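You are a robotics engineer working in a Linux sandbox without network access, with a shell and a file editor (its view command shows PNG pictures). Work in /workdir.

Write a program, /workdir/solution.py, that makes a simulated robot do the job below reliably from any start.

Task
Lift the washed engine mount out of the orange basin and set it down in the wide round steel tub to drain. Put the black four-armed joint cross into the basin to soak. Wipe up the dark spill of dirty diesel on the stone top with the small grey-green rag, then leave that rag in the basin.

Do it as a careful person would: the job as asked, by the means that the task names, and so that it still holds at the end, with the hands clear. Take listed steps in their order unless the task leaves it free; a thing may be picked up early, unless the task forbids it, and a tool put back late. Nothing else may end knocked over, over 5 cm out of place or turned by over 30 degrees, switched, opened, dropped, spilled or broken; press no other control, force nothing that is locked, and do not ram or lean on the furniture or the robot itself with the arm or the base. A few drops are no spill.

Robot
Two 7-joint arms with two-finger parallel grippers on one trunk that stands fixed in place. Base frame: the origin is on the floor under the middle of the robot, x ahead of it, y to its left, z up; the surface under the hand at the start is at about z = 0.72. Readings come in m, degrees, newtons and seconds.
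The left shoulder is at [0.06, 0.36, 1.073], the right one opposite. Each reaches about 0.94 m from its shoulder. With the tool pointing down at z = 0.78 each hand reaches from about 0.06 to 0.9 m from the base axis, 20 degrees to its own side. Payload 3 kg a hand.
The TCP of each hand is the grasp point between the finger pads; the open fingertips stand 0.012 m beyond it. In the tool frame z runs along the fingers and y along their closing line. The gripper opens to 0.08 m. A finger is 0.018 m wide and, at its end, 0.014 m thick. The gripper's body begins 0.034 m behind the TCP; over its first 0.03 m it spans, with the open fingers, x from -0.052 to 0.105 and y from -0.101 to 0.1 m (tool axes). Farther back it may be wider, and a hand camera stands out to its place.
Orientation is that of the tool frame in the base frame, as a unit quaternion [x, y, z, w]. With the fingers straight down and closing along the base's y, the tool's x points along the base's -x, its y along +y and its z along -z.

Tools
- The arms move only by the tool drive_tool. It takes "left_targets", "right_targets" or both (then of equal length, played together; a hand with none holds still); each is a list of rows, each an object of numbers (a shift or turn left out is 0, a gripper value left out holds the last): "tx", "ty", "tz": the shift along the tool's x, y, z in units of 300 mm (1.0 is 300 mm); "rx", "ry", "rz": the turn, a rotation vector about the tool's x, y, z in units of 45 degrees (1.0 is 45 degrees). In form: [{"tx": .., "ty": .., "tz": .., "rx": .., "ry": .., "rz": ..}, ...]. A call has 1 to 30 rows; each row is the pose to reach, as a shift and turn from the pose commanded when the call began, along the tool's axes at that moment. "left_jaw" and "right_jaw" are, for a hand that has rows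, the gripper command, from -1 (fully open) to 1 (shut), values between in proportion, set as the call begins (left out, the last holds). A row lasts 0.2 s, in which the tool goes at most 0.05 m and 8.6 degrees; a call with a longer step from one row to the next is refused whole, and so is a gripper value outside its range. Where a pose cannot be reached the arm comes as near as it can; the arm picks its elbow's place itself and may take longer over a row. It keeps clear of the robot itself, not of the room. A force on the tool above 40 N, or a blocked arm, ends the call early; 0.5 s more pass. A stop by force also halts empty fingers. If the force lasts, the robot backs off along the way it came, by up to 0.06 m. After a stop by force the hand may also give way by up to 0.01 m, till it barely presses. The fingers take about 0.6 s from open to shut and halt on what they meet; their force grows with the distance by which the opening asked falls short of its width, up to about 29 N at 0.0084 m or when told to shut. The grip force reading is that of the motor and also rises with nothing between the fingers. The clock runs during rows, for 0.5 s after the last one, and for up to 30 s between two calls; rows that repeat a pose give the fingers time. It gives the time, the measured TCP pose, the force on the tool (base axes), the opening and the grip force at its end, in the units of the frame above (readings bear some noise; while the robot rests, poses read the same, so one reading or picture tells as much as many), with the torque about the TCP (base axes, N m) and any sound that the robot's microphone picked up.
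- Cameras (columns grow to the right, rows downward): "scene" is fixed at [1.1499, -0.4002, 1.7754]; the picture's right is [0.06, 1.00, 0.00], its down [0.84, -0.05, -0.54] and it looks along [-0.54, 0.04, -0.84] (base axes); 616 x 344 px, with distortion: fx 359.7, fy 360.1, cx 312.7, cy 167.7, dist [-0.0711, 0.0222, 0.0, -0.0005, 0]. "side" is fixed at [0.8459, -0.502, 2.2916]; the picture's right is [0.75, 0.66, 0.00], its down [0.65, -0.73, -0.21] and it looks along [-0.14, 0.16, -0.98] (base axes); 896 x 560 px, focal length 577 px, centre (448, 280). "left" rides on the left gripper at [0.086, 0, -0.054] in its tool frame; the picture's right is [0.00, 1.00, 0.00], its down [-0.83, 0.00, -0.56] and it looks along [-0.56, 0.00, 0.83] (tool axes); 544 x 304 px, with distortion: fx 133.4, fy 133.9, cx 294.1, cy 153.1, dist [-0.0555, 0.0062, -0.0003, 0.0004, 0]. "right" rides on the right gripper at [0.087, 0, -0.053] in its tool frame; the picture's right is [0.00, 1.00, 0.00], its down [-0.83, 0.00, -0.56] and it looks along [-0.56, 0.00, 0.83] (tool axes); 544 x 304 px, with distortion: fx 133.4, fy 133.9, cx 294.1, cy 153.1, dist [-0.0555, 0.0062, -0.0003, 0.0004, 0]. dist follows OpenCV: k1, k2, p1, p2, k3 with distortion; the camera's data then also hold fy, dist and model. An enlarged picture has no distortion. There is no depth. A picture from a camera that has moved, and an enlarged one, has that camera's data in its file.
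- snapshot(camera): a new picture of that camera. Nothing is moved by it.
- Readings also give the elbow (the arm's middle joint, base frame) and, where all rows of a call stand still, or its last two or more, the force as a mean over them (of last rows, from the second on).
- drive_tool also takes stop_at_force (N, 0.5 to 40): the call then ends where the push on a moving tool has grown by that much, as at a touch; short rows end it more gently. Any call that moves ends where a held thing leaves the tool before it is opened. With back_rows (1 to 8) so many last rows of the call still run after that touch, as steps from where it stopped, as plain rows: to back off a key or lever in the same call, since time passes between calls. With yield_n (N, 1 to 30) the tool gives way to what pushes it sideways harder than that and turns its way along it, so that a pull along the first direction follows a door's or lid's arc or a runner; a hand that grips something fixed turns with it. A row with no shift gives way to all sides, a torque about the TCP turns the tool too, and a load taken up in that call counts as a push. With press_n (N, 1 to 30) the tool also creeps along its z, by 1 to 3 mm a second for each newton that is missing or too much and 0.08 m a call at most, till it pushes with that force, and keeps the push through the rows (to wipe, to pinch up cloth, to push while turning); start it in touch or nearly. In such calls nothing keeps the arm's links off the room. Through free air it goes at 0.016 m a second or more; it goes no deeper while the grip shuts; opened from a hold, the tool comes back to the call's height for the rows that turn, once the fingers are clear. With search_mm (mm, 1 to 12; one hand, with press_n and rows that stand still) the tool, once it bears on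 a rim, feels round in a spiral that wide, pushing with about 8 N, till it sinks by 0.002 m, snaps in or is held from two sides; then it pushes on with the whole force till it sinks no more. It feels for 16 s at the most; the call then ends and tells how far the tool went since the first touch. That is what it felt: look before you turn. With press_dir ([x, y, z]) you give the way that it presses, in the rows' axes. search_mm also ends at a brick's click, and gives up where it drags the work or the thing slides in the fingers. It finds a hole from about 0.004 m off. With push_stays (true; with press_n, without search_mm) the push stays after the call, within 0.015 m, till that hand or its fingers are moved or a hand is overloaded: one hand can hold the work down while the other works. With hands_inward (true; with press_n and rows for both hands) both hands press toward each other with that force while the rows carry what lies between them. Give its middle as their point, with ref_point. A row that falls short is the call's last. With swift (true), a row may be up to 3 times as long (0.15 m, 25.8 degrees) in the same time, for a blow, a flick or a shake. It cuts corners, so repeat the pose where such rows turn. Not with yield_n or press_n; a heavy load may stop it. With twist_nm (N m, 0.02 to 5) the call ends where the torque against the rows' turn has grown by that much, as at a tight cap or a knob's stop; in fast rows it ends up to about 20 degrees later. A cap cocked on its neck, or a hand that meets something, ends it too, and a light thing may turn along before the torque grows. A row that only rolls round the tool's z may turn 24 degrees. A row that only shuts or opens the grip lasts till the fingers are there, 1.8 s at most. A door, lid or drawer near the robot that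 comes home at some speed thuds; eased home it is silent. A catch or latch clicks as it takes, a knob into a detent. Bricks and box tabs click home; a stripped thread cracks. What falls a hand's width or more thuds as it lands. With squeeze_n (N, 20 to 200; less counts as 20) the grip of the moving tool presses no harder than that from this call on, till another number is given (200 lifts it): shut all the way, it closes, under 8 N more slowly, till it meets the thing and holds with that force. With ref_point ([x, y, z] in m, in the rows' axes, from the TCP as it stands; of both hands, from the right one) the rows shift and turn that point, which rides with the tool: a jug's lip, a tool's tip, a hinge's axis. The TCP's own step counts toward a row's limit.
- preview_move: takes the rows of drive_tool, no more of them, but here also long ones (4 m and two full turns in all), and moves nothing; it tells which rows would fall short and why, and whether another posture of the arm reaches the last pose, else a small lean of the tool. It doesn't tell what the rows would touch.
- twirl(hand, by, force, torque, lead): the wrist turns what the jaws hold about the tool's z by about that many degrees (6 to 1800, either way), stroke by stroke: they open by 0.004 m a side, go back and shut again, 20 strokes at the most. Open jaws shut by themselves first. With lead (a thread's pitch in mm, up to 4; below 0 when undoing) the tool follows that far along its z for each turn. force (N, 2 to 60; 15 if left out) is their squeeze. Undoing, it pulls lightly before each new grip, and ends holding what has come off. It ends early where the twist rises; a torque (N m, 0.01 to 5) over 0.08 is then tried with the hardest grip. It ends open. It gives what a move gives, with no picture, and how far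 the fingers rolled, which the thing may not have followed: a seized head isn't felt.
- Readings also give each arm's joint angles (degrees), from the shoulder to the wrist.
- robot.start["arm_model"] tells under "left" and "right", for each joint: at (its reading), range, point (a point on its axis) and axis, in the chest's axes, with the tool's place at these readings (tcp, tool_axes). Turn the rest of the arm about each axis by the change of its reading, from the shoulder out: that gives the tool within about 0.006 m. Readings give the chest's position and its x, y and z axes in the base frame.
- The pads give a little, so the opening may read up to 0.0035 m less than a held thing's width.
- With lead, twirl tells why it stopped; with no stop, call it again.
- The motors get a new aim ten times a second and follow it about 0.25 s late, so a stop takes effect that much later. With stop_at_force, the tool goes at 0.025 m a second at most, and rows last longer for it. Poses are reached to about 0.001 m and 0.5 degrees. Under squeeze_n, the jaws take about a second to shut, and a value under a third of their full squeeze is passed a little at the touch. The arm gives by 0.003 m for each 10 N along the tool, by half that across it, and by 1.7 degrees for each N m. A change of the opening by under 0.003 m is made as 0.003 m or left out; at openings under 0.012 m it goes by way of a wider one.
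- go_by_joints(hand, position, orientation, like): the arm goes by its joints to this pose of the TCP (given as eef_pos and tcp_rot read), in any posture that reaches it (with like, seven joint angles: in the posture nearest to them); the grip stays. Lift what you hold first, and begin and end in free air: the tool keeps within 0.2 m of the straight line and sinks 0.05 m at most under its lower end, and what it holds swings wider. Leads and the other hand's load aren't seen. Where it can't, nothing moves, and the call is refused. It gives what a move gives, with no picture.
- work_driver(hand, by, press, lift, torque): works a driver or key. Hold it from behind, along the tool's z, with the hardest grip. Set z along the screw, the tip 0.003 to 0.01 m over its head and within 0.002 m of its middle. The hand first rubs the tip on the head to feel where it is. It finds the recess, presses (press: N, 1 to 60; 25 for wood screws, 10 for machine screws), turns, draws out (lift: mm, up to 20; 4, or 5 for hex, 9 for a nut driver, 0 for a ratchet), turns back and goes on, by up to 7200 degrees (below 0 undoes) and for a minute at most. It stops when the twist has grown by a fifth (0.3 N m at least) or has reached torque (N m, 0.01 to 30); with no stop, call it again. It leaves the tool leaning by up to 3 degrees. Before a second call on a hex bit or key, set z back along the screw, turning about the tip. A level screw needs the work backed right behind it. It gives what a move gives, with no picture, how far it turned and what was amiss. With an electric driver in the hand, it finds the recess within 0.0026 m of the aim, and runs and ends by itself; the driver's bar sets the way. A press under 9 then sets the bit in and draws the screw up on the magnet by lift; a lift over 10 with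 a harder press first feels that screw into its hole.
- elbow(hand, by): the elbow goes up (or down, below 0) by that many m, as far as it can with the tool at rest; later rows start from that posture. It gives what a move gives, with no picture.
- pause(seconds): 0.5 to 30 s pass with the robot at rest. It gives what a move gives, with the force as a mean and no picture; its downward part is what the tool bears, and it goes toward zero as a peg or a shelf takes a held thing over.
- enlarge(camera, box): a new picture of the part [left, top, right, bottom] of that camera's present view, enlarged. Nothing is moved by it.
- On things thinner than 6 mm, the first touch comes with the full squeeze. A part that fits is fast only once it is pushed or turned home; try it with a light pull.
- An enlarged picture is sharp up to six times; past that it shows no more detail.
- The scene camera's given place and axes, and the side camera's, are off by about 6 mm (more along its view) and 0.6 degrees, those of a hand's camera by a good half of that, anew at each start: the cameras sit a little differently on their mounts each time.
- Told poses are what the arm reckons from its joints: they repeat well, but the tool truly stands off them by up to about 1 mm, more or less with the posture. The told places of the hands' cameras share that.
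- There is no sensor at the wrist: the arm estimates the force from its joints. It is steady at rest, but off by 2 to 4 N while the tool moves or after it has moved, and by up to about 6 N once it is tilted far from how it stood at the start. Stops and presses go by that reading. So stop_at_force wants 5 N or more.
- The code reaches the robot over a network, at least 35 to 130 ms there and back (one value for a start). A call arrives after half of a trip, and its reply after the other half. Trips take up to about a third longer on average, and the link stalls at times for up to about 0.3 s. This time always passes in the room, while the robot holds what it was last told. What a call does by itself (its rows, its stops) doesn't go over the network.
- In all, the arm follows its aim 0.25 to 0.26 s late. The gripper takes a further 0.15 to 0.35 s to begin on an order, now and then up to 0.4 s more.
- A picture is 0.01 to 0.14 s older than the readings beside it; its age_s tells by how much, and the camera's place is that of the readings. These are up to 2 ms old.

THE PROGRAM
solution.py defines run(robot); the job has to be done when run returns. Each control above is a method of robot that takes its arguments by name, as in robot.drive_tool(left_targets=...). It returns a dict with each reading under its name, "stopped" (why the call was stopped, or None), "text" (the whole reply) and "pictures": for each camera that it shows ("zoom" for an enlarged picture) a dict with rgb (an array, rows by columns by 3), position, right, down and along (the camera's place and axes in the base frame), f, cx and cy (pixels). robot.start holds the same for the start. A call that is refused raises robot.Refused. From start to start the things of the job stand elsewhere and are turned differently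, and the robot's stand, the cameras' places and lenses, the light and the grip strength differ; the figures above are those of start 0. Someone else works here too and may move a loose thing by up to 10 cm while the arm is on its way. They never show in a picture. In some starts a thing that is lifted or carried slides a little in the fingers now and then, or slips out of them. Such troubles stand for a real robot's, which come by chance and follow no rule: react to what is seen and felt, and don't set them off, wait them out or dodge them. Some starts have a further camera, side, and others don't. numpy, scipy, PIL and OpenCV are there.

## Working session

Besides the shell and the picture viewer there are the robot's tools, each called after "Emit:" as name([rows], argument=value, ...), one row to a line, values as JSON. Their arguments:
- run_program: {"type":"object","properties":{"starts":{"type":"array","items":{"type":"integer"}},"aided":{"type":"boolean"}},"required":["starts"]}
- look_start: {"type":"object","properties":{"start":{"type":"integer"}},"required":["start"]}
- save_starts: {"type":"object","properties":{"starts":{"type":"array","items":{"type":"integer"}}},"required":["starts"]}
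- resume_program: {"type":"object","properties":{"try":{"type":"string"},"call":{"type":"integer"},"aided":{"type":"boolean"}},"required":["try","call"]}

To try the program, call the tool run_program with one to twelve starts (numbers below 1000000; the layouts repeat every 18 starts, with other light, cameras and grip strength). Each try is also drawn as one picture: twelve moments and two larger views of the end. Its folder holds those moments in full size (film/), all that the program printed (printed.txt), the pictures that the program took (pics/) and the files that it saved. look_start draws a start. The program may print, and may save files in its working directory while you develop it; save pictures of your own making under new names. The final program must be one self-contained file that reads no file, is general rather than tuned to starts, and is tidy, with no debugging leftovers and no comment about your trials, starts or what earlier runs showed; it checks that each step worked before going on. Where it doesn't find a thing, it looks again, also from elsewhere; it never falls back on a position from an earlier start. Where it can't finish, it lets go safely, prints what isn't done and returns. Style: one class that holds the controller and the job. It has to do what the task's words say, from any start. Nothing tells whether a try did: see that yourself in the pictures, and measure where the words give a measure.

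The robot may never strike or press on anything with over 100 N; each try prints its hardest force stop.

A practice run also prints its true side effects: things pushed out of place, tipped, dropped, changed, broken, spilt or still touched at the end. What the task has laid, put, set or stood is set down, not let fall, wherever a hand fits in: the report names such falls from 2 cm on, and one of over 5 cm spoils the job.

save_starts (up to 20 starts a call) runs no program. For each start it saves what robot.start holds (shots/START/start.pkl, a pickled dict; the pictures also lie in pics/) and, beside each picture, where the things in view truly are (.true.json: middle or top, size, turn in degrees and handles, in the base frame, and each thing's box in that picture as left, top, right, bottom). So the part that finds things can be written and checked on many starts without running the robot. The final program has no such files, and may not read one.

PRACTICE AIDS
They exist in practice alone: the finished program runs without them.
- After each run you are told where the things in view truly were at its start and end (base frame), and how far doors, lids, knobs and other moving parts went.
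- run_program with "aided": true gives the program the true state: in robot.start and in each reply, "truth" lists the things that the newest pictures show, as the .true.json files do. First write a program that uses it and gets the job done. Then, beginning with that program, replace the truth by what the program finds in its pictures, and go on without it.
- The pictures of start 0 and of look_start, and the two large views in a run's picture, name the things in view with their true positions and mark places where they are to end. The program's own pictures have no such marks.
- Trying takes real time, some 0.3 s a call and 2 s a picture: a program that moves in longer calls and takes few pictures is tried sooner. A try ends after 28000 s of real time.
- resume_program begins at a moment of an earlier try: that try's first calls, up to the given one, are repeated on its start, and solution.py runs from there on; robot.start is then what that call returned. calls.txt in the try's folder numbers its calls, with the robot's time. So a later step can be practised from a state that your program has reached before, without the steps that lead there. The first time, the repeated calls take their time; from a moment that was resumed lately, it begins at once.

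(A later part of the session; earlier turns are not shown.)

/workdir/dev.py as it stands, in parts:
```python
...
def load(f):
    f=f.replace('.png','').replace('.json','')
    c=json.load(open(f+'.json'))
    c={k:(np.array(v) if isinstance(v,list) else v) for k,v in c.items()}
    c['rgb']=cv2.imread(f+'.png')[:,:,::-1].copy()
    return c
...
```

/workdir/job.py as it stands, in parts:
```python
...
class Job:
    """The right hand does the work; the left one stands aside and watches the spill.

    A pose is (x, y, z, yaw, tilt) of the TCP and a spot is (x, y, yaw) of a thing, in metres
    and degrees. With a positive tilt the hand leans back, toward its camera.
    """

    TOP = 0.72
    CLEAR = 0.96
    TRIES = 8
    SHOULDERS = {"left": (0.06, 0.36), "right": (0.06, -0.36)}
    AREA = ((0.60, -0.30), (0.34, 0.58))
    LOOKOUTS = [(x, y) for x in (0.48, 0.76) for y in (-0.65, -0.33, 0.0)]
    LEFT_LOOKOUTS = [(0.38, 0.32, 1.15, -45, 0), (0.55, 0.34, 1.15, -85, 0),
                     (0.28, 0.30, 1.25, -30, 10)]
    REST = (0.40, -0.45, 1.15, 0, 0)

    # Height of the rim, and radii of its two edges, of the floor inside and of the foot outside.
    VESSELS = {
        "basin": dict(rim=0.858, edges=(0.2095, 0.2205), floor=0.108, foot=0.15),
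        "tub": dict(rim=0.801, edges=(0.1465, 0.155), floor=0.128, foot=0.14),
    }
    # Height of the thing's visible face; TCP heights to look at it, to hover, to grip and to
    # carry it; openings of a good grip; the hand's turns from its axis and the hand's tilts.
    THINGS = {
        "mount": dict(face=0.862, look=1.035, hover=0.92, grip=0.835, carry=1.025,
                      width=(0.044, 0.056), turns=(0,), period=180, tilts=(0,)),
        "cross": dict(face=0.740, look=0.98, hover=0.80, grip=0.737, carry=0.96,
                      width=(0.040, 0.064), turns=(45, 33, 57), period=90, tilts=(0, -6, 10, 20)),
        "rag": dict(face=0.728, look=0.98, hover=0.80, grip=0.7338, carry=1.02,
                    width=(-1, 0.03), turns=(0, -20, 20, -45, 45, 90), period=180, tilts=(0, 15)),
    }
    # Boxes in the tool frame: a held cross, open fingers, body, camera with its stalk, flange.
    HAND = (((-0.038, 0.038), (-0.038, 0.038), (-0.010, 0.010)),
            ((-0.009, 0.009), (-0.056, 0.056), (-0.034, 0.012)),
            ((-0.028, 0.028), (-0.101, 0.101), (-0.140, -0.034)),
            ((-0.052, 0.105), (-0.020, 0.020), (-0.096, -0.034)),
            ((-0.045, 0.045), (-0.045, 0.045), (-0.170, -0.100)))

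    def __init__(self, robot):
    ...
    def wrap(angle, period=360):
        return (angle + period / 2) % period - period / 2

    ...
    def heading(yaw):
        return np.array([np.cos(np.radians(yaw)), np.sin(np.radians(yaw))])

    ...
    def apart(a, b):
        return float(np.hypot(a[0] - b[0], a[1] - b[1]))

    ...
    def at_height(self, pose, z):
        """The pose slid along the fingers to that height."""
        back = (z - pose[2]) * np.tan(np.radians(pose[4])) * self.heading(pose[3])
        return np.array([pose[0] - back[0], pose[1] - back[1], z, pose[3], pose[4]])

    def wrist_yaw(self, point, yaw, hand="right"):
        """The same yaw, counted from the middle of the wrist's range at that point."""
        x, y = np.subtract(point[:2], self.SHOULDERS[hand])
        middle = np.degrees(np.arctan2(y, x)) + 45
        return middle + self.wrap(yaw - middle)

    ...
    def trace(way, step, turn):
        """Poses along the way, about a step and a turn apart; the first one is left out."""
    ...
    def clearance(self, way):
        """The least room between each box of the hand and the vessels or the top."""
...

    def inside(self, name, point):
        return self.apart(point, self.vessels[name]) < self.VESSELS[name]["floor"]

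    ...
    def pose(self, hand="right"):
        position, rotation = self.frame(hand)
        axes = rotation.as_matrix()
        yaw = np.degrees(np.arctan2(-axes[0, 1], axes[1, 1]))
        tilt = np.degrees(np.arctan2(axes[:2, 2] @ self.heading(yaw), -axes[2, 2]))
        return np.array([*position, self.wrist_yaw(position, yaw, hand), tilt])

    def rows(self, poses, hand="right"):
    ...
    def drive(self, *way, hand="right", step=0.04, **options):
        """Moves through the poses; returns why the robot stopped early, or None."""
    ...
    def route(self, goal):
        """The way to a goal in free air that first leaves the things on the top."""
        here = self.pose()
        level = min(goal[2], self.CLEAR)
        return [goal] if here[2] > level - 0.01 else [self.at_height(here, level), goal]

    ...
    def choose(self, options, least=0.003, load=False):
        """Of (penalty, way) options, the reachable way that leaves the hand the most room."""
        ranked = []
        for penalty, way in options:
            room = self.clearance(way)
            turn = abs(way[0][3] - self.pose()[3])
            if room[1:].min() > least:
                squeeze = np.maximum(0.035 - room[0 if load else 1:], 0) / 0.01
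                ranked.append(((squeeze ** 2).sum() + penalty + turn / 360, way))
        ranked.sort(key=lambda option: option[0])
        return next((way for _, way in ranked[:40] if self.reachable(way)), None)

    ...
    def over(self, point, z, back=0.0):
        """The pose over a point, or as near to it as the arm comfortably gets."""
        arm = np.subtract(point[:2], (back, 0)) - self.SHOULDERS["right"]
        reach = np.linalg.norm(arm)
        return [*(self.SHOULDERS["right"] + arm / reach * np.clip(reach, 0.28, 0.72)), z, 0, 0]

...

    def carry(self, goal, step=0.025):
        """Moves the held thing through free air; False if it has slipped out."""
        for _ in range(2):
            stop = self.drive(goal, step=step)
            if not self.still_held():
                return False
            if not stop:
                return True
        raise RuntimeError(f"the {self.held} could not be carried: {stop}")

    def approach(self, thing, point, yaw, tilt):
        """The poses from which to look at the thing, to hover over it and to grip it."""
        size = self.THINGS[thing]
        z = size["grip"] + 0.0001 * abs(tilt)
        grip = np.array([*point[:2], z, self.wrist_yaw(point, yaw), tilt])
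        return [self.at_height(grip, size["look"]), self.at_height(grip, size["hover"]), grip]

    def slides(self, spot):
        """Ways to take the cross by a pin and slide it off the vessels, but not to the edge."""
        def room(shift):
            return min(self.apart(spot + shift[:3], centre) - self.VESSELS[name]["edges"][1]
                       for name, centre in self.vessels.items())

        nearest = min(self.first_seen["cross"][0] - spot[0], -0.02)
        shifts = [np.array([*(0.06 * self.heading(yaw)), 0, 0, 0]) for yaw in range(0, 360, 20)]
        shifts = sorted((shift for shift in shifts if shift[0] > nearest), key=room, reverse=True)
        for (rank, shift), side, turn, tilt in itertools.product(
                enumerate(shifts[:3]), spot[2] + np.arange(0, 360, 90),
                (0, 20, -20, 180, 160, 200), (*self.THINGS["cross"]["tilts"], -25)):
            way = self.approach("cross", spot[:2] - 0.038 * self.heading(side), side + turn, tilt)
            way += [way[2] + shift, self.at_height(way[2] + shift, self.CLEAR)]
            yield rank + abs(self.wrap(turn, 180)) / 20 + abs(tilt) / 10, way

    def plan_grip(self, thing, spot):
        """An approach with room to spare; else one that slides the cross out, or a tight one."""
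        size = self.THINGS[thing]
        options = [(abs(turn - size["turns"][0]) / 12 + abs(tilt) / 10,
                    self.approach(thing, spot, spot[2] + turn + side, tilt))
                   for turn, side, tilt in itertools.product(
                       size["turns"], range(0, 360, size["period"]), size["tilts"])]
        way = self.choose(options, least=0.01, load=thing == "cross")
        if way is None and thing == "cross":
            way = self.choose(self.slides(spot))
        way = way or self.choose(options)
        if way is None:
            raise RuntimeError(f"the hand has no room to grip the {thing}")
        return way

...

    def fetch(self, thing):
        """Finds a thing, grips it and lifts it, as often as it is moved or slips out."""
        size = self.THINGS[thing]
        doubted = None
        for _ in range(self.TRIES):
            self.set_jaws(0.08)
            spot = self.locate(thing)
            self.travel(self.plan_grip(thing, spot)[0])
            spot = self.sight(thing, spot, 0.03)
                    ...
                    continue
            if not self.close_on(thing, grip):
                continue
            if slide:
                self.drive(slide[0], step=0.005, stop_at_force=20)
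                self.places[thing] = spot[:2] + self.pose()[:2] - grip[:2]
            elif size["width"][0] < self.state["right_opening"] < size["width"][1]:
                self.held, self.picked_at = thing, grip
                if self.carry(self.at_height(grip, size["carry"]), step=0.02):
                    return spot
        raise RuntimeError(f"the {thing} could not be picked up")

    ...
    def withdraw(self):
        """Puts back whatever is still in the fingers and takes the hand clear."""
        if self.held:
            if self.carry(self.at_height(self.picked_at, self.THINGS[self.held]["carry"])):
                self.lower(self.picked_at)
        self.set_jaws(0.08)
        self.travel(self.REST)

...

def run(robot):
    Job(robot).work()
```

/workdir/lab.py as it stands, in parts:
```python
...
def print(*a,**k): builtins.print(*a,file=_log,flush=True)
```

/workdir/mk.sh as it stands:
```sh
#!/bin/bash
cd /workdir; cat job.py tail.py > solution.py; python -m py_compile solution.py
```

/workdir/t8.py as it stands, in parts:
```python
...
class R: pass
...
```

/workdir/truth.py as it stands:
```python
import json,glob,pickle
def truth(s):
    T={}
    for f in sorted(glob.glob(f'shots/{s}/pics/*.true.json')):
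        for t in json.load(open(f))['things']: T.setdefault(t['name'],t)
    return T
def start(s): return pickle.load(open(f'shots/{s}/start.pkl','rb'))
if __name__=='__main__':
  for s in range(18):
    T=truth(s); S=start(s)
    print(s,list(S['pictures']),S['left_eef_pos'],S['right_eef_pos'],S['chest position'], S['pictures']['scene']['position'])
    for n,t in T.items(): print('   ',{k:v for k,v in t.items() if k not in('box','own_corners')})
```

View /workdir/v/a.png

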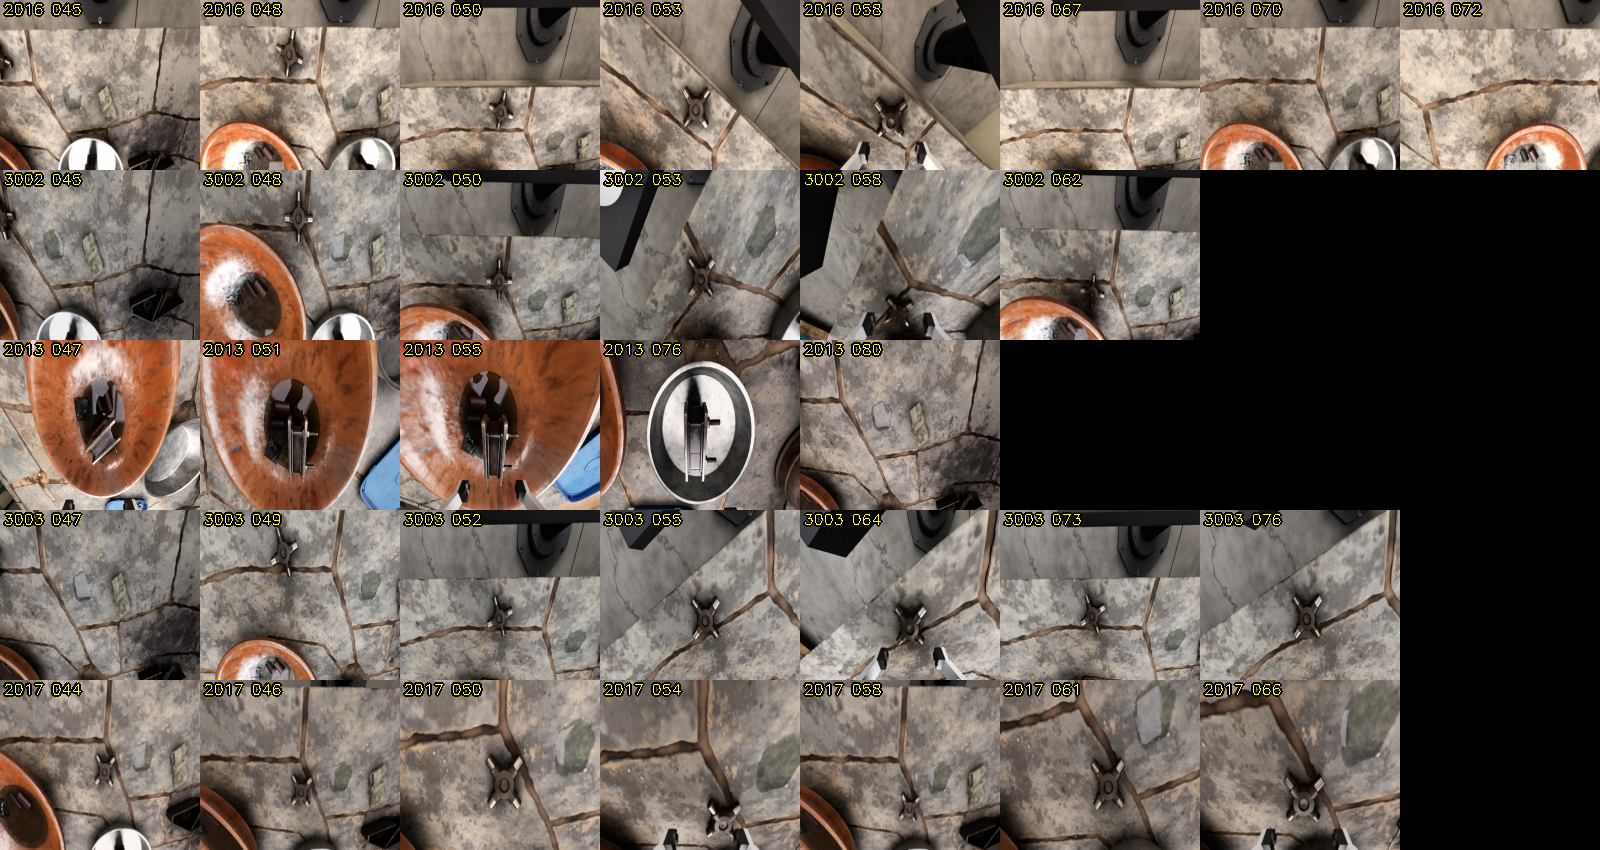

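View /workdir/runs/027_start2016/film.png

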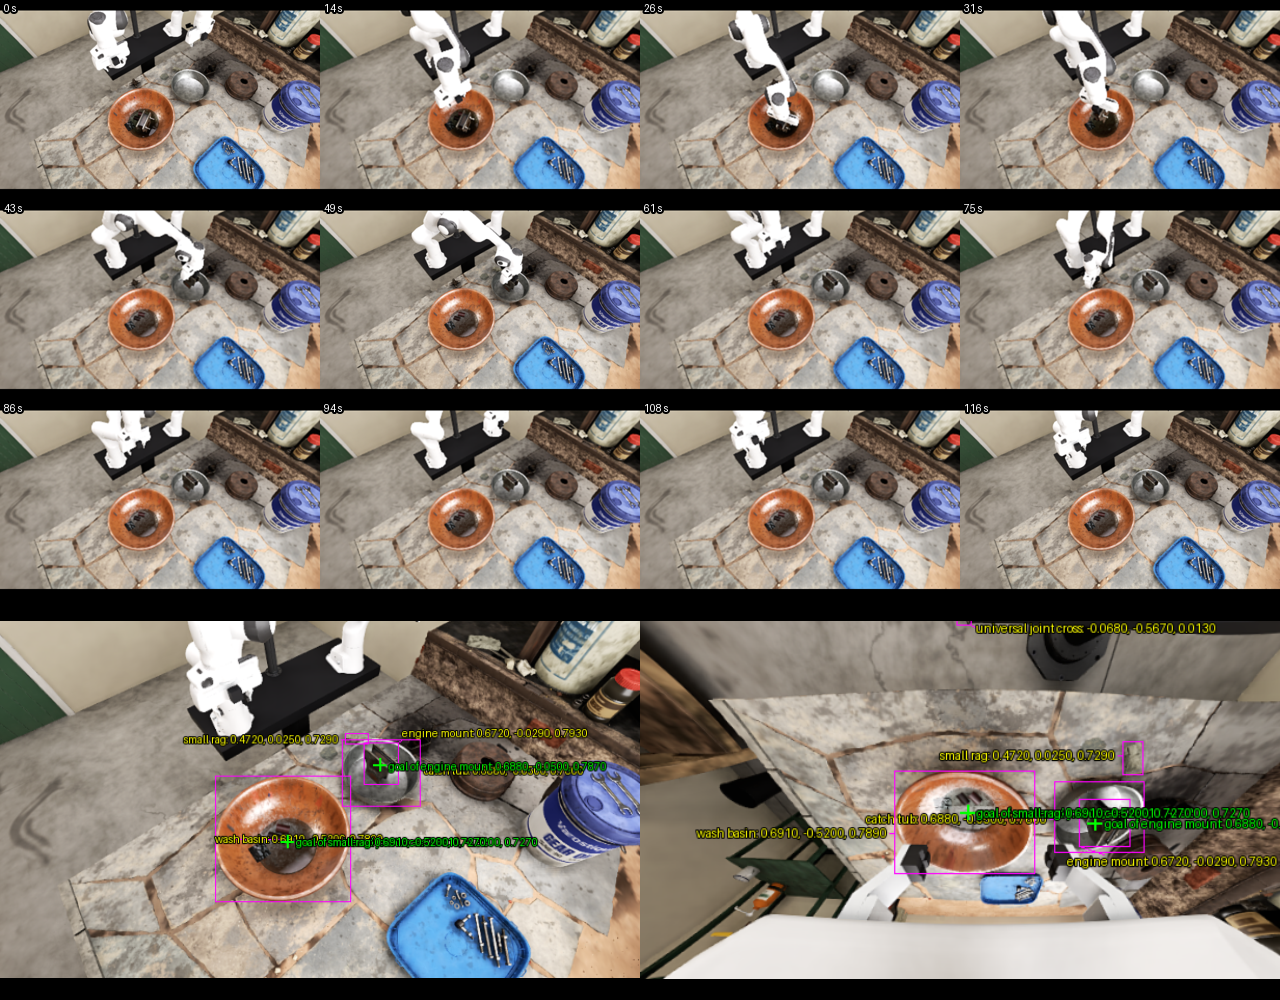

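```bash
cd /workdir && cp job.py job_v027.py && cat t8.py | head -30 && cat > probe1.py <<'E'

def run(robot):
    job = Job.__new__(Job)
    robot.start.setdefault("pictures", {})
    job.__init__(robot)
    job.vessels = {"basin": np.array([0.57, -0.522]), "tub": np.array([0.7, -0.132])}
    job.first_seen["cross"] = np.array([0.34, -0.332, 0])
    spot = np.array([0.384, -0.388, 81.0])
    print(job.pose(), robot.start.get("right_joint angles"))
    print({k: [j["range"] for j in v["joints"]] if "joints" in v else list(v) for k, v in robot.start.get("arm_model", {}).items() if isinstance(v, dict)})
    opts = []
    size = job.THINGS["cross"]
    for turn, side, tilt in itertools.product(size["turns"], range(0, 360, 90), (0, 10, 20, 30, -25)):
        opts.append(("body", job.approach("cross", spot, spot[2] + turn + side, tilt)))
    opts += [("pin", w[:3]) for p, w in job.slides(spot)][:4 * 6 * 5]
    n = 0
    for kind, way in opts:
        room = job.clearance(way)[1:].min()
        if room > 0.003:
            poses = job.trace([job.pose(), way[1], way[2]], 0.1, 20)
            t = robot.preview_move(right_targets=job.rows(poses))["text"]
            print(kind, np.round(way[2], 3), round(room, 3), len(poses), t[-330:].replace("\n", " "))
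E
python - <<'E'
s=open('job.py').read()
s=s[:s.index('def run(robot)')]
open('solution.py','w').write(s+open('probe1.py').read())
E
```

```text
from dev import *
from truth import *
import job, types, time, sys
class R: pass
def mk(s):
    r=R(); r.start=start(s); J=job.Job(r); T=truth(s)
    J.vessels={'basin':np.array(T['wash basin']['centre'][:2]),'tub':np.array(T['catch tub']['centre'][:2])}
    return J,T
last=[0]
bm=job.Job.best_match
def bm2(*a):
    r=bm(*a); last[0]=r[0]; return r
job.Job.best_match=staticmethod(bm2)
if __name__=='__main__':
  for s in list(range(36)):
    J,T=mk(s); o=[]
    for n in J.VESSELS:
        c=J.find_vessel(n,[J.cameras[k] for k in('scene','left','right')],*J.AREA,0.004); o.append('%s %.2f e%s'%(n,last[0],None if c is None else round(1000*J.apart(c,J.vessels[n]))))
    print(s,o)
```

Emit:
resume_program(try="027_start3002", call=51)

```text
start 3002: the program ran to its end; ended at 71 s after 4 calls; force stops 0; side effects: none; picture: runs/028_start3002/film.png
truly, at the start (base frame, m): engine mount middle [0.617, -0.519, 0.793], turned 120.0 degrees; catch tub middle [0.7, -0.132, 0.76], turned -90.0 degrees; universal joint cross middle [0.34, -0.332, 0.733], turned -90.0 degrees; wash basin middle [0.57, -0.522, 0.789], turned -90.0 degrees; small rag middle [0.422, -0.025, 0.729], its own corners [[0.389, -0.065, 0.72], [0.391, -0.065, 0.72], [0.39, -0.066, 0.723], [0.39, -0.062, 0.728]], 23% lying open; stud nut middle [0.61, -0.482, 0.832], turned 120.0 degrees; emery paper middle [0.507, -0.495, 0.734], its own corners [[0.501, -0.524, 0.724], [0.538, -0.491, 0.724], [0.512, -0.465, 0.724], [0.475, -0.498, 0.73]], 82% lying open; stud nut middle [0.646, -0.544, 0.832], turned 120.0 degrees; wash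 rag middle [0.529, -0.613, 0.733], its own corners [[0.5, -0.64, 0.75], [0.561, -0.643, 0.741], [0.559, -0.583, 0.724], [0.497, -0.582, 0.729]], 95% lying open
truly, at the end (base frame, m): engine mount middle [0.7, -0.118, 0.793], turned 180.0 degrees; catch tub middle [0.7, -0.132, 0.76], turned -90.0 degrees; universal joint cross middle [0.384, -0.388, 0.733], turned -99.0 degrees; wash basin middle [0.57, -0.522, 0.789], turned -90.0 degrees; small rag middle [0.422, -0.025, 0.729], its own corners [[0.389, -0.065, 0.72], [0.391, -0.065, 0.72], [0.39, -0.066, 0.723], [0.39, -0.062, 0.728]], 23% lying open; emery paper middle [0.507, -0.495, 0.734], its own corners [[0.501, -0.524, 0.724], [0.538, -0.491, 0.724], [0.512, -0.465, 0.724], [0.475, -0.498, 0.73]], 82% lying open; wash rag middle [0.529, -0.613, 0.733], its own corners [[0.5, -0.641, 0.75], [0.561, -0.643, 0.741], [0.559, -0.583, 0.724], [0.497, -0.582, 0.729]], 95% lying open; stud nut middle [0.664, -0.106, 0.832], turned 180.0 degrees
[ 0.351      -0.362       0.9798     -0.22918258 -0.11459106] [-35.8, -50.5, 40.3, 168.4, 35.3, 59.8, -27.0]
{'left': ['at', 'range', 'point', 'axis', 'slides', 'tcp', 'tool_axes'], 'right': ['at', 'range', 'point', 'axis', 'slides', 'tcp', 'tool_axes']}
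pin [ 0.346 -0.382  0.738 -9.    10.   ] 0.005 3 every row is in reach
pin [ 0.346 -0.382  0.739 -9.    20.   ] 0.015 3 right hand would fall short: row 1, 2, 3 (row 1: joint 2, 4 at its end (1 is at the shoulder); short by 0.022 m and 3.0 degrees; another posture of the arm reaches the last pose)
pin [  0.346  -0.382   0.738 -29.     10.   ] 0.012 3 every row is in reach
pin [  0.346  -0.382   0.739 -29.     20.   ] 0.015 3 right hand would fall short: row 1, 2, 3 (row 1: joint 2, 4 at its end (1 is at the shoulder); short by 0.02 m and 4.0 degrees; another posture of the arm reaches the last pose)
```

```bash
cd /workdir && python - <<'E'
import pickle,numpy as np
s=pickle.load(open('shots/0/start.pkl','rb'))
m=s['arm_model']['right']
for k in m: print(k,np.round(m[k],3).tolist() if k!='slides' else m[k])
E
cat > probe1.py <<'E'

def run(robot):
    robot.start.setdefault("pictures", {})
    job = Job(robot)
    print(job.pose(), robot.start.get("right_joint angles"))
    for y in (-0.36, -0.28, -0.44):
        job.drive(job.over((0.30, y), 0.98))
        print("y", y, job.state["right_joint angles"])
        for yaw in (-35, 0, 35):
          line = []
          for tilt in (0, 10, -12, -25):
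            best = None
            for x in (0.21, 0.23, 0.25, 0.27, 0.29, 0.31, 0.33, 0.35, 0.37):
                grip = np.array([x, y, 0.738, yaw, tilt])
                hover = job.at_height(grip, 0.80)
                look = np.array(job.over(hover, 0.98)); look[3] = yaw
                poses = job.trace([job.pose(), look, hover, grip], 0.03, 7)
                t = robot.preview_move(right_targets=job.rows(poses))["text"]
                if "fall short" not in t:
                    best = x
                    break
                why = t
            line.append((tilt, best))
          print(yaw, line, why[why.find("("):][:90])
E
python - <<'E'
s=open('job.py').read()
s=s[:s.index('def run(robot)')]
open('solution.py','w').write(s+open('probe1.py').read())
E
for r in 020_start100 021_start122; do grep -nE "find_cross|left the" runs/$r/log.txt | cut -c1-170; done
```

```text
at [-22.79, -30.89, -3.06, 133.82, -1.56, 77.11, -24.9]
range [[-164.0, 164.0], [-99.0, 99.0], [-164.0, 164.0], [6.0, 174.0], [-164.0, 164.0], [-33.0, 179.0], [-209.0, 119.0]]
point [[0.06, -0.36, 0.0], [0.06, -0.36, 0.0], [-0.09, -0.297, 0.271], [-0.026, -0.329, 0.314], [0.329, -0.497, 0.308], [0.329, -0.497, 0.308], [0.408, -0.534, 0.201]]
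axis [[0.0, 0.0, 1.0], [0.387, 0.922, 0.0], [-0.473, 0.199, 0.858], [0.429, 0.903, 0.027], [0.883, -0.413, -0.224], [0.424, 0.906, 0.001], [-0.001, 0.001, -1.0]]
slides [False, False, False, False, False, False, False]
tcp [0.408, -0.534, 0.101]
tool_axes [[-1.0, 0.003, 0.001], [0.003, 1.0, 0.001], [-0.001, 0.001, -1.0]]
69:      find_cross <pic right> [0.480,-0.330] [0.210,0.220]  -> [0.34,-0.473,0.]
72:      find_cross <pic right> [0.34,-0.473,0.] 0.120  -> [0.341,-0.47,0.]
78:    find_cross <pic right> [0.341,-0.47,0.] 0.030  -> [0.34,-0.472,0.]
84:    find_cross <pic right> [0.34,-0.472,0.] 0.030 lenient=True -> [0.34,-0.472,0.]
88:    drive [0.34,-0.472,0.92,-45.,0.] step=0.020 -> stopped in row 5 (right hand): the held thing left the tool; the commanded pose is now the | t=75.0 p=[0.341,-0.472,
94:      find_cross <pic right> [0.341,-0.472] 0.120  -> [0.347,-0.468,0.]
101:    find_cross <pic right> [0.347,-0.468,0.] 0.030  -> [0.345,-0.47,0.]
108:    find_cross <pic right> [0.345,-0.47,0.] 0.030 lenient=True -> [0.344,-0.47,0.]
132:    find_cross <pic right> [0.609,-0.675,0.741,0.,0.] 0.060  -> [0.613,-0.675,45.]
91:      find_cross <pic right> [0.480,0.000] [0.210,0.220]  -> None
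94:      find_cross <pic right> [0.480,-0.330] [0.210,0.220]  -> [0.34,-0.33,0.]
97:      find_cross <pic right> [0.34,-0.33,0.] 0.120  -> [0.339,-0.331,0.]
103:    find_cross <pic right> [0.339,-0.331,0.] 0.030  -> [0.341,-0.331,0.]
109:    find_cross <pic right> [0.341,-0.331,0.] 0.030 lenient=True -> [0.34,-0.33,0.]
117:      find_cross <pic right> [0.34,-0.33,0.] 0.120  -> [0.439,-0.318,0.]
123:    find_cross <pic right> [0.439,-0.318,0.] 0.030  -> [0.439,-0.317,0.]
129:    find_cross <pic right> [0.439,-0.317,0.] 0.030 lenient=True -> [0.438,-0.314,0.]
133:    drive [0.403,-0.262,0.92,-57.,20.] step=0.020 -> stopped in row 6 (right hand): the held thing left the tool; the commanded pose is now the | t=126.0 p=[0.42,-0.2
139:      find_cross <pic right> [0.42,-0.289] 0.120  -> [0.433,-0.3,75.]
145:    find_cross <pic right> [0.433,-0.3,75.] 0.030  -> [0.434,-0.3,75.]
151:    find_cross <pic right> [0.434,-0.3,75.] 0.030 lenient=True -> [0.434,-0.299,80.]
176:    find_cross <pic right> [0.61,-0.529,0.741,0.,0.] 0.060  -> [0.61,-0.527,45.]
```

Emit:
resume_program(try="027_start3002", call=51)

```text
start 3002: the program ran to its end; ended at 83 s after 173 calls; force stops 0; side effects: none; picture: runs/029_start3002/film.png
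truly, at the start (base frame, m): engine mount middle [0.617, -0.519, 0.793], turned 120.0 degrees; catch tub middle [0.7, -0.132, 0.76], turned -90.0 degrees; universal joint cross middle [0.34, -0.332, 0.733], turned -90.0 degrees; wash basin middle [0.57, -0.522, 0.789], turned -90.0 degrees; small rag middle [0.422, -0.025, 0.729], its own corners [[0.389, -0.065, 0.72], [0.391, -0.065, 0.72], [0.39, -0.066, 0.723], [0.39, -0.062, 0.728]], 23% lying open; stud nut middle [0.61, -0.482, 0.832], turned 120.0 degrees; emery paper middle [0.507, -0.495, 0.734], its own corners [[0.501, -0.524, 0.724], [0.538, -0.491, 0.724], [0.512, -0.465, 0.724], [0.475, -0.498, 0.73]], 82% lying open; stud nut middle [0.646, -0.544, 0.832], turned 120.0 degrees; wash rag middle [0.529, -0.613, 0.733], its own corners [[0.5, -0.64, 0.75], [0.561, -0.643, 0.741], [0.559, -0.583, 0.724], [0.497, -0.582, 0.729]], 95% lying open
truly, at the end (base frame, m): engine mount middle [0.7, -0.118, 0.793], turned 180.0 degrees; catch tub middle [0.7, -0.132, 0.76], turned -90.0 degrees; universal joint cross middle [0.384, -0.388, 0.733], turned -99.0 degrees; wash basin middle [0.57, -0.522, 0.789], turned -90.0 degrees; small rag middle [0.422, -0.025, 0.729], its own corners [[0.389, -0.065, 0.72], [0.391, -0.065, 0.72], [0.39, -0.066, 0.723], [0.39, -0.062, 0.728]], 23% lying open; emery paper middle [0.507, -0.495, 0.734], its own corners [[0.501, -0.524, 0.724], [0.538, -0.491, 0.724], [0.512, -0.465, 0.724], [0.475, -0.498, 0.73]], 82% lying open; wash rag middle [0.529, -0.613, 0.733], its own corners [[0.5, -0.641, 0.75], [0.561, -0.643, 0.741], [0.559, -0.583, 0.724], [0.497, -0.582, 0.729]], 95% lying open; pebble middle [0.484, 0.621, 0.952], turned 42.0 degrees
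[ 0.351      -0.3622      0.9799     -0.22918258 -0.11459106] [-35.8, -50.5, 40.3, 168.4, 35.3, 59.8, -27.0]
y -0.36 [-33.9, -53.3, 39.4, 170.0, 35.5, 61.2, -26.9]
-35 [(0, 0.31), (10, 0.35), (-12, 0.27), (-25, 0.23)] (row 15: the arm would meet the robot's body; short by 0.019 m and 0.0 degrees; no clear p
0 [(0, 0.31), (10, 0.35), (-12, 0.27), (-25, 0.23)] (row 11: the arm would meet the robot's body; short by 0.026 m and 0.0 degrees; no clear p
35 [(0, 0.31), (10, 0.35), (-12, 0.27), (-25, 0.23)] (row 15: the arm would meet the robot's body; short by 0.013 m and 0.0 degrees; no clear p
y -0.28 [-22.6, -58.6, 46.6, 169.2, 42.3, 66.1, -13.9]
-35 [(0, 0.31), (10, 0.33), (-12, 0.27), (-25, 0.23)] (row 11: joint 2, 4 at its end (1 is at the shoulder); short by 0.021 m and 2.0 degrees; n
0 [(0, 0.31), (10, 0.35), (-12, 0.25), (-25, 0.21)] (row 6: joint 2, 4 at its end (1 is at the shoulder); short by 0.026 m and 1.0 degrees; an
35 [(0, 0.31), (10, 0.35), (-12, 0.25), (-25, 0.21)] (row 10: joint 2, 4 at its end (1 is at the shoulder); short by 0.017 m and 1.0 degrees; n
y -0.44 [-44.7, -49.1, 30.7, 170.9, 27.8, 57.5, -39.3]
-35 [(0, 0.31), (10, 0.35), (-12, 0.25), (-25, 0.21)] (row 10: joint 2, 4 at its end (1 is at the shoulder); short by 0.016 m and 1.0 degrees; n
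0 [(0, 0.31), (10, 0.35), (-12, 0.25), (-25, 0.21)] (row 6: joint 2, 4 at its end (1 is at the shoulder); short by 0.027 m and 1.0 degrees; an
35 [(0, 0.31), (10, 0.33), (-12, 0.27), (-25, 0.23)] (row 10: joint 2, 4 at its end (1 is at the shoulder); short by 0.021 m and 2.0 degrees; n
```

```bash
cd /workdir && python - <<'E'
s=open('job.py').read()
def rep(a,b):
    global s
    assert s.count(a)==1,a
    s=s.replace(a,b)
rep('''    CLEAR = 0.96
''','''    LOW = 0.80
    CLEAR = 0.96
''')
rep('''    AREA = (''','''    REACH = (0.28, 0.72)
    AREA = (''')
rep('''                      width=(0.040, 0.064), turns=(45, 33, 57), period=90, tilts=(0, -6, 10, 20)),
''','''                      width=(0.040, 0.064), turns=(45, 33, 57), period=90,
                      tilts=(0, -10, 10, -20, 20)),
''')
rep('''    def wrist_yaw(self''','''    def upright(self, pose, z):
        """The upright pose at that height over a pose, or as near to it as the arm can fold."""
        arm = pose[:2] - self.SHOULDERS["right"]
        arm *= max(1, self.REACH[0] / np.linalg.norm(arm))
        return np.array([*(self.SHOULDERS["right"] + arm), z, pose[3], 0])

    def rise(self, pose, z):
        """The way up from a pose: off the top along the fingers, then straightening."""
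        low = self.at_height(pose, max(pose[2], self.LOW))
        return [low, self.upright(low, z)]

    def wrist_yaw(self''')
rep('''    def inside(self, name, point):''','''    def room(self, point):
        """How far a point lies outside the nearest rim."""
        return min(self.apart(point, centre) - self.VESSELS[name]["edges"][1]
                   for name, centre in self.vessels.items())

    def inside(self, name, point):''')
rep('''else [self.at_height(here, level), goal]''','''else [*self.rise(here, level), goal]''')
rep('''ranked[:40]''','''ranked[:120]''')
rep('''np.clip(reach, 0.28, 0.72)''','''np.clip(reach, *self.REACH)''')
rep('''        return [self.at_height(grip, size["look"]), self.at_height(grip, size["hover"]), grip]
''','''        hover = self.at_height(grip, size["hover"])
        return [self.upright(hover, size["look"]), hover, grip]
''')
a=s.index('    def slides(self'); b=s.index('    def plan_grip(')
s=s[:a]+'''    def slides(self, spot):
        """Ways to take the cross by a pin and slide it off the vessels, but not to the edge."""
        def ease(shift):
            point = spot[:2] + shift[:2]
            return min(self.room(point), self.apart(point, self.SHOULDERS["right"]) - 0.24)

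        nearest = min(self.first_seen["cross"][0] - spot[0], -0.02)
        shifts = [np.array([*(0.06 * self.heading(yaw)), 0, 0, 0]) for yaw in range(0, 360, 20)]
        shifts = sorted((shift for shift in shifts if shift[0] > nearest), key=ease, reverse=True)
        for side, turn, tilt, out in itertools.product(
                spot[2] + np.arange(0, 360, 90), (0, 20, -20, 180, 160, 200),
                (*self.THINGS["cross"]["tilts"], -30), (0.038, 0.046)):
            way = self.approach("cross", spot[:2] - out * self.heading(side), side + turn, tilt)
            if self.clearance(way[2:])[1:].min() > 0:
                awkward = abs(self.wrap(turn, 180)) / 20 + abs(tilt) / 10 + (out - 0.038) / 0.004
                for rank, shift in enumerate(shifts[:4]):
                    end = way[2] + shift
                    yield rank + awkward, [*way, end, *self.rise(end, self.CLEAR)]

'''+s[b:]
rep('''    def fetch(self, thing):''','''    def lift(self, grip):
        """Raises the held thing; the cross, which tumbles, first comes in from the top's edge."""
        shifts = [length * self.heading(yaw) for length in (0.08, 0.06, 0.04)
                  for yaw in (0, 20, -20, 40, -40)]
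        shifts = [shift for shift in shifts if self.room(grip[:2] + shift) > 0.12]
        way = [grip]
        if self.held == "cross" and shifts and self.room(grip) > 0.1:
            way = [grip + (0, 0, 0.015, 0, 0), grip + (*max(shifts, key=tuple), 0.02, 0, 0)]
        return self.carry(*way, *self.rise(way[-1], self.THINGS[self.held]["carry"]), step=0.02)

    def fetch(self, thing):''')
rep('''if self.carry(self.at_height(grip, size["carry"]), step=0.02):''','''if self.lift(grip):''')
rep('''    def carry(self, goal, step=0.025):
        """Moves the held thing through free air; False if it has slipped out."""
        for _ in range(2):
            stop = self.drive(goal, step=step)
''','''    def carry(self, *way, step=0.025):
        """Moves the held thing through free air; False if it has slipped out."""
        for poses in (way, way[-1:]):
            stop = self.drive(*poses, step=step)
''')
rep('''            if self.carry(self.at_height(self.picked_at, self.THINGS[self.held]["carry"])):
''','''            if self.carry(*self.rise(self.picked_at, self.THINGS[self.held]["carry"])[::-1]):
''')
open('job.py','w').write(s)
E
awk 'length>100' job.py
cat > cov.py <<'E'
from t8 import *
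import importlib, multiprocessing as mp, collections
from scipy.spatial.transform import Rotation
mod=importlib.import_module(sys.argv[1])
def case(k):
    rs=np.random.RandomState(k); s=k%18
    r=R(); r.start=start(s); J=mod.Job(r); T=truth(s)
    J.vessels={'basin':np.array(T['wash basin']['centre'][:2]),'tub':np.array(T['catch tub']['centre'][:2])}
    c0=np.array(T['universal joint cross']['centre'][:2]); edge=T['small rag']['centre'][0]-0.2
    while True:
        c=c0+rs.uniform(0.05,0.10)*J.heading(rs.uniform(0,360))
        if c[0]>edge+0.02 and J.apart(c,J.vessels['basin'])>0.205 and J.apart(c,J.vessels['tub'])>0.19: break
    spot=np.array([*c,rs.uniform(0,90)]); J.first_seen['cross']=np.array([*c0,0])
    here=np.array(J.over(c,0.98),float); J.pose=lambda hand='right':here
    def reachable(way):
        for p in J.trace([here,*way],0.03,7):
            w=p[:2]-0.21*np.sin(np.radians(p[4]))*J.heading(p[3])
            if J.apart(w,(0.06,-0.36))<np.interp(p[2],(0.8,0.98),(0.24,0.272)): return False
            mid=np.degrees(np.arctan2(p[1]+0.36,p[0]-0.06))+45
            if abs(p[3]-mid)>160: return False
        return True
    J.reachable=reachable
    t=time.process_time()
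    try:
        w=J.plan_grip('cross',spot); room=J.clearance(w)
        kind='slide' if len(w)>3 else 'body' if room[1:].min()>0.01 else 'tight'
        return kind,s,np.round(spot,3),np.round(w[2],3),np.round(room,3),round(time.process_time()-t,1),np.round(w[3][:2]-w[2][:2],3) if len(w)>3 else None
    except RuntimeError: return 'none',s,np.round(spot,3),round(J.apart(c,J.vessels['basin']),3),round(J.apart(c,J.vessels['tub']),3)
if __name__=='__main__':
    with mp.Pool(os.cpu_count()) as P: out=P.map(case,range(int(sys.argv[2])),4)
    print(collections.Counter(o[0] for o in out))
    import pickle; pickle.dump(out,open('cov_'+sys.argv[1]+'.pkl','wb'))
    for o in out:
        if o[0] in('none','tight'): print(*o)
E
nproc; export OMP_NUM_THREADS=1; time python cov.py job 540; time python cov.py job_v027 540 | head -1
```

```text
2
Counter({'body': 501, 'slide': 39})
Counter({'body': 479, 'slide': 46, 'none': 15})
real	1m0.781s
user	1m59.499s
sys	0m0.692s

real	1m37.426s
user	3m10.313s
sys	0m1.409s
```

```bash
cd /workdir && python - <<'E'
s=open('job.py').read()
def rep(a,b):
    global s
    assert s.count(a)==1,a
    s=s.replace(a,b)
a=s.index('    def lift(self'); b=s.index('    def fetch(')
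s=s[:a]+'''    def lift(self):
        """Raises the held thing; the cross, which tumbles, first comes in from the top's edge."""
        way = [self.at_height(self.pose(), self.pose()[2] + 0.018)]
        shifts = [length * self.heading(yaw) for length in (0.08, 0.06, 0.04)
                  for yaw in (0, 20, -20, 40, -40)]
        shifts = [shift for shift in shifts if self.room(way[0][:2] + shift) > 0.12]
        if self.held == "cross" and shifts and self.room(way[0]) > 0.1:
            way.append(way[0] + (*max(shifts, key=tuple), 0, 0, 0))
        return self.carry(*way, *self.rise(way[-1], self.THINGS[self.held]["carry"]), step=0.02)

'''+s[b:]
rep('self.lift(grip)','self.lift()')
rep('''self.carry(*self.rise(self.picked_at, self.THINGS[self.held]["carry"])[::-1])''','''self.carry(self.upright(self.picked_at, self.THINGS[self.held]["carry"]))''')
open('job.py','w').write(s)
E
awk 'length>100' job.py; ./mk.sh; python - <<'E'
import pickle,collections
o=pickle.load(open('/workdir/cov_job.pkl','rb'))
print(collections.Counter((x[0],x[3][4]) for x in o))
for x in o:
    if x[0]=='slide' and (abs(x[3][4])>=20 or x[4][1:].min()<0.008): print(*x)
print(max(x[5] for x in o))
E
```

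```text
Counter({('body', np.float64(0.0)): 376, ('body', np.float64(10.0)): 53, ('body', np.float64(-10.0)): 34, ('body', np.float64(20.0)): 32, ('slide', np.float64(20.0)): 16, ('slide', np.float64(10.0)): 10, ('slide', np.float64(0.0)): 6, ('body', np.float64(-20.0)): 6, ('slide', np.float64(-30.0)): 4, ('slide', np.float64(-10.0)): 2, ('slide', np.float64(-20.0)): 1})
slide 5 [ 0.412 -0.298 68.891] [  0.376  -0.284   0.739 -41.109  20.   ] [0.026 0.055 0.041 0.015 0.04 ] 0.5 [-0.046  0.039]
slide 2 [ 0.495 -0.367 84.978] [  0.457  -0.364   0.739 174.978 -20.   ] [0.054 0.06  0.026 0.027 0.057] 1.3 [-0.03   0.052]
slide 5 [ 0.28  -0.348 67.834] [  0.294  -0.313   0.74   87.834 -30.   ] [0.045 0.051 0.024 0.023 0.055] 3.1 [0.046 0.039]
slide 5 [ 0.418 -0.299 34.923] [  0.396  -0.268   0.739 -55.077  20.   ] [0.022 0.05  0.041 0.015 0.035] 0.6 [-0.046  0.039]
slide 5 [ 0.433 -0.285 77.812] [  0.396  -0.277   0.739 -32.188  20.   ] [0.01  0.038 0.033 0.015 0.023] 0.5 [-0.03   0.052]
slide 14 [ 0.392 -0.364  4.593] [  0.389  -0.327   0.739 -65.407  20.   ] [0.02  0.045 0.04  0.015 0.032] 0.6 [-0.01   0.059]
slide 5 [ 0.415 -0.29   5.75 ] [  0.412  -0.252   0.739 -64.25   20.   ] [0.021 0.05  0.041 0.015 0.035] 0.6 [-0.046  0.039]
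slide 14 [ 0.4   -0.387 23.27 ] [  0.385  -0.352   0.739 -46.73   20.   ] [0.013 0.041 0.037 0.015 0.026] 0.4 [-0.046  0.039]
slide 5 [ 0.374 -0.363 56.829] [  0.342  -0.343   0.739 -53.171  20.   ] [0.005 0.028 0.02  0.015 0.018] 0.5 [-0.03   0.052]
slide 6 [ 0.487 -0.554 20.406] [ 0.452 -0.567  0.739  0.406 20.   ] [0.02  0.048 0.041 0.015 0.033] 0.5 [-0.056  0.021]
slide 14 [ 0.377 -0.405 30.748] [  0.354  -0.365   0.739 -59.252  20.   ] [0.018 0.041 0.032 0.015 0.029] 0.5 [-0.01   0.059]
slide 13 [ 0.571 -0.318 12.942] [  0.534  -0.326   0.74  172.942 -30.   ] [0.04  0.039 0.004 0.023 0.045] 0.3 [-0.056  0.021]
slide 2 [ 0.497 -0.375 45.22 ] [  0.47   -0.348   0.74  155.22  -30.   ] [0.047 0.049 0.011 0.023 0.077] 0.5 [-0.03   0.052]
slide 14 [ 0.401 -0.363  5.679] [  0.397  -0.325   0.739 -64.321  20.   ] [0.017 0.044 0.039 0.015 0.03 ] 0.5 [-0.03   0.052]
slide 5 [ 0.368 -0.331  2.926] [  0.366  -0.285   0.739 -67.074  20.   ] [0.02  0.042 0.031 0.015 0.03 ] 0.8 [-0.01   0.059]
slide 14 [ 0.404 -0.397 37.662] [  0.376  -0.36    0.739 -52.338  20.   ] [0.01  0.038 0.034 0.014 0.023] 0.4 [-0.046  0.039]
slide 13 [ 0.533 -0.344 16.052] [  0.489  -0.356   0.74  176.052 -30.   ] [0.031 0.035 0.005 0.023 0.039] 0.3 [-0.046  0.039]
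slide 10 [ 0.393 -0.549 40.883] [  0.363  -0.515   0.739 -49.117  20.   ] [0.008 0.036 0.031 0.013 0.021] 0.4 [0.01  0.059]
slide 14 [ 0.43  -0.357 66.601] [  0.395  -0.342   0.739 -43.399  20.   ] [0.013 0.042 0.038 0.015 0.027] 0.4 [-0.046  0.039]
slide 5 [ 0.397 -0.31   4.496] [  0.394  -0.272   0.739 -65.504  20.   ] [0.013 0.039 0.033 0.015 0.025] 0.5 [-0.03   0.052]
slide 10 [ 0.412 -0.487 10.115] [  0.405  -0.45    0.739 -59.885  20.   ] [0.026 0.055 0.041 0.015 0.04 ] 0.6 [-0.046  0.039]
3.1
```

Emit:
run_program(starts=[3002,2016,2013,3003])

```text
start 3002: the program ran to its end; ended at 255 s after 134 calls; force stops 0; side effects: none; picture: runs/030_start3002/film.png
truly, at the start (base frame, m): engine mount middle [0.617, -0.519, 0.793], turned 120.0 degrees; catch tub middle [0.7, -0.132, 0.76], turned -90.0 degrees; universal joint cross middle [0.34, -0.332, 0.733], turned -90.0 degrees; wash basin middle [0.57, -0.522, 0.789], turned -90.0 degrees; small rag middle [0.422, -0.025, 0.729], its own corners [[0.389, -0.065, 0.72], [0.391, -0.065, 0.72], [0.39, -0.066, 0.723], [0.39, -0.062, 0.728]], 23% lying open; stud nut middle [0.61, -0.482, 0.832], turned 120.0 degrees; emery paper middle [0.507, -0.495, 0.734], its own corners [[0.501, -0.524, 0.724], [0.538, -0.491, 0.724], [0.512, -0.465, 0.724], [0.475, -0.498, 0.73]], 82% lying open; stud nut middle [0.646, -0.544, 0.832], turned 120.0 degrees; wash rag middle [0.529, -0.613, 0.733], its own corners [[0.5, -0.64, 0.75], [0.561, -0.643, 0.741], [0.559, -0.583, 0.724], [0.497, -0.582, 0.729]], 95% lying open
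truly, at the end (base frame, m): engine mount middle [0.698, -0.12, 0.793], turned -180.0 degrees; catch tub middle [0.7, -0.132, 0.76], turned -90.0 degrees; universal joint cross middle [0.605, -0.537, 0.737], turned -45.0 degrees; wash basin middle [0.57, -0.522, 0.789], turned -90.0 degrees; small rag middle [0.565, -0.475, 0.741], its own corners [[0.591, -0.52, 0.748], [0.591, -0.52, 0.749], [0.59, -0.521, 0.749], [0.585, -0.525, 0.75]], 18% lying open; pebble middle [0.484, 0.621, 0.952], turned 42.0 degrees; emery paper middle [0.507, -0.495, 0.734], its own corners [[0.501, -0.524, 0.724], [0.538, -0.491, 0.724], [0.512, -0.465, 0.724], [0.475, -0.498, 0.73]], 82% lying open

start 2016: the program ran to its end; ended at 262 s after 134 calls; force stops 0; side effects: none; picture: runs/030_start2016/film.png
truly, at the start (base frame, m): engine mount middle [0.738, -0.517, 0.793], turned 120.0 degrees; catch tub middle [0.688, -0.05, 0.76], turned 4.0 degrees; universal joint cross middle [0.352, -0.368, 0.733], turned 163.0 degrees; wash basin middle [0.691, -0.52, 0.789], turned -90.0 degrees; small rag middle [0.472, 0.025, 0.729], its own corners [[0.439, -0.015, 0.72], [0.441, -0.015, 0.72], [0.44, -0.016, 0.723], [0.44, -0.012, 0.728]], 23% lying open; stud nut middle [0.731, -0.48, 0.832], turned 120.0 degrees; emery paper middle [0.628, -0.493, 0.734], its own corners [[0.621, -0.522, 0.724], [0.659, -0.489, 0.724], [0.634, -0.463, 0.724], [0.596, -0.496, 0.73]], 82% lying open
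truly, at the end (base frame, m): engine mount middle [0.675, -0.028, 0.793], turned 180.0 degrees; catch tub middle [0.688, -0.05, 0.76], turned 4.0 degrees; universal joint cross middle [0.73, -0.531, 0.737], turned 135.0 degrees; wash basin middle [0.691, -0.52, 0.789], turned -90.0 degrees; small rag middle [0.694, -0.471, 0.738], its own corners [[0.68, -0.517, 0.724], [0.681, -0.519, 0.73], [0.679, -0.518, 0.731], [0.676, -0.513, 0.743]], 20% lying open; pebble middle [0.534, 0.671, 0.952], turned 42.0 degrees

start 2013: the program ran to its end; ended at 259 s after 135 calls; force stops 0; side effects: none; picture: runs/030_start2013/film.png
truly, at the start (base frame, m): engine mount middle [0.748, -0.467, 0.793], turned 120.0 degrees; catch tub middle [0.831, -0.08, 0.76], turned -90.0 degrees; universal joint cross middle [0.328, -0.387, 0.733], turned 111.0 degrees; wash basin middle [0.701, -0.47, 0.789], turned -90.0 degrees; small rag middle [0.422, 0.075, 0.729], its own corners [[0.389, 0.035, 0.72], [0.391, 0.035, 0.72], [0.39, 0.034, 0.723], [0.39, 0.038, 0.728]], 23% lying open; stud nut middle [0.741, -0.43, 0.832], turned 120.0 degrees; emery paper middle [0.638, -0.443, 0.734], its own corners [[0.631, -0.472, 0.724], [0.669, -0.44, 0.724], [0.644, -0.413, 0.724], [0.606, -0.446, 0.73]], 84% lying open; stud nut middle [0.777, -0.492, 0.832], turned 120.0 degrees; wash rag middle [0.66, -0.56, 0.733], its own corners [[0.631, -0.588, 0.75], [0.693, -0.59, 0.74], [0.69, -0.531, 0.724], [0.629, -0.529, 0.729]], 97% lying open
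truly, at the end (base frame, m): engine mount middle [0.809, -0.074, 0.793], turned -180.0 degrees; catch tub middle [0.831, -0.08, 0.76], turned -90.0 degrees; universal joint cross middle [0.737, -0.484, 0.737], turned 135.0 degrees; wash basin middle [0.701, -0.47, 0.789], turned -90.0 degrees; small rag middle [0.696, -0.422, 0.742], its own corners [[0.708, -0.471, 0.742], [0.716, -0.47, 0.748], [0.716, -0.472, 0.748], [0.71, -0.475, 0.751]], 17% lying open

start 3003: the program ran to its end; ended at 266 s after 136 calls; force stops 0; side effects: none; picture: runs/030_start3003/film.png
truly, at the start (base frame, m): engine mount middle [0.748, -0.467, 0.793], turned 120.0 degrees; catch tub middle [0.831, -0.08, 0.76], turned -90.0 degrees; universal joint cross middle [0.328, -0.387, 0.733], turned 111.0 degrees; wash basin middle [0.701, -0.47, 0.789], turned -90.0 degrees; small rag middle [0.422, 0.075, 0.729], its own corners [[0.389, 0.035, 0.72], [0.391, 0.035, 0.72], [0.39, 0.034, 0.723], [0.39, 0.038, 0.728]], 23% lying open; emery paper middle [0.638, -0.443, 0.734], its own corners [[0.631, -0.472, 0.724], [0.669, -0.44, 0.724], [0.644, -0.413, 0.724], [0.606, -0.446, 0.73]], 84% lying open; stud nut middle [0.741, -0.43, 0.832], turned 120.0 degrees
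truly, at the end (base frame, m): engine mount middle [0.791, -0.071, 0.793], turned 180.0 degrees; catch tub middle [0.831, -0.08, 0.76], turned -90.0 degrees; universal joint cross middle [0.746, -0.489, 0.737], turned 143.0 degrees; wash basin middle [0.701, -0.47, 0.789], turned -90.0 degrees; small rag middle [0.705, -0.422, 0.735], its own corners [[0.653, -0.442, 0.735], [0.655, -0.444, 0.734], [0.651, -0.442, 0.736], [0.65, -0.435, 0.739]], 19% lying open
```

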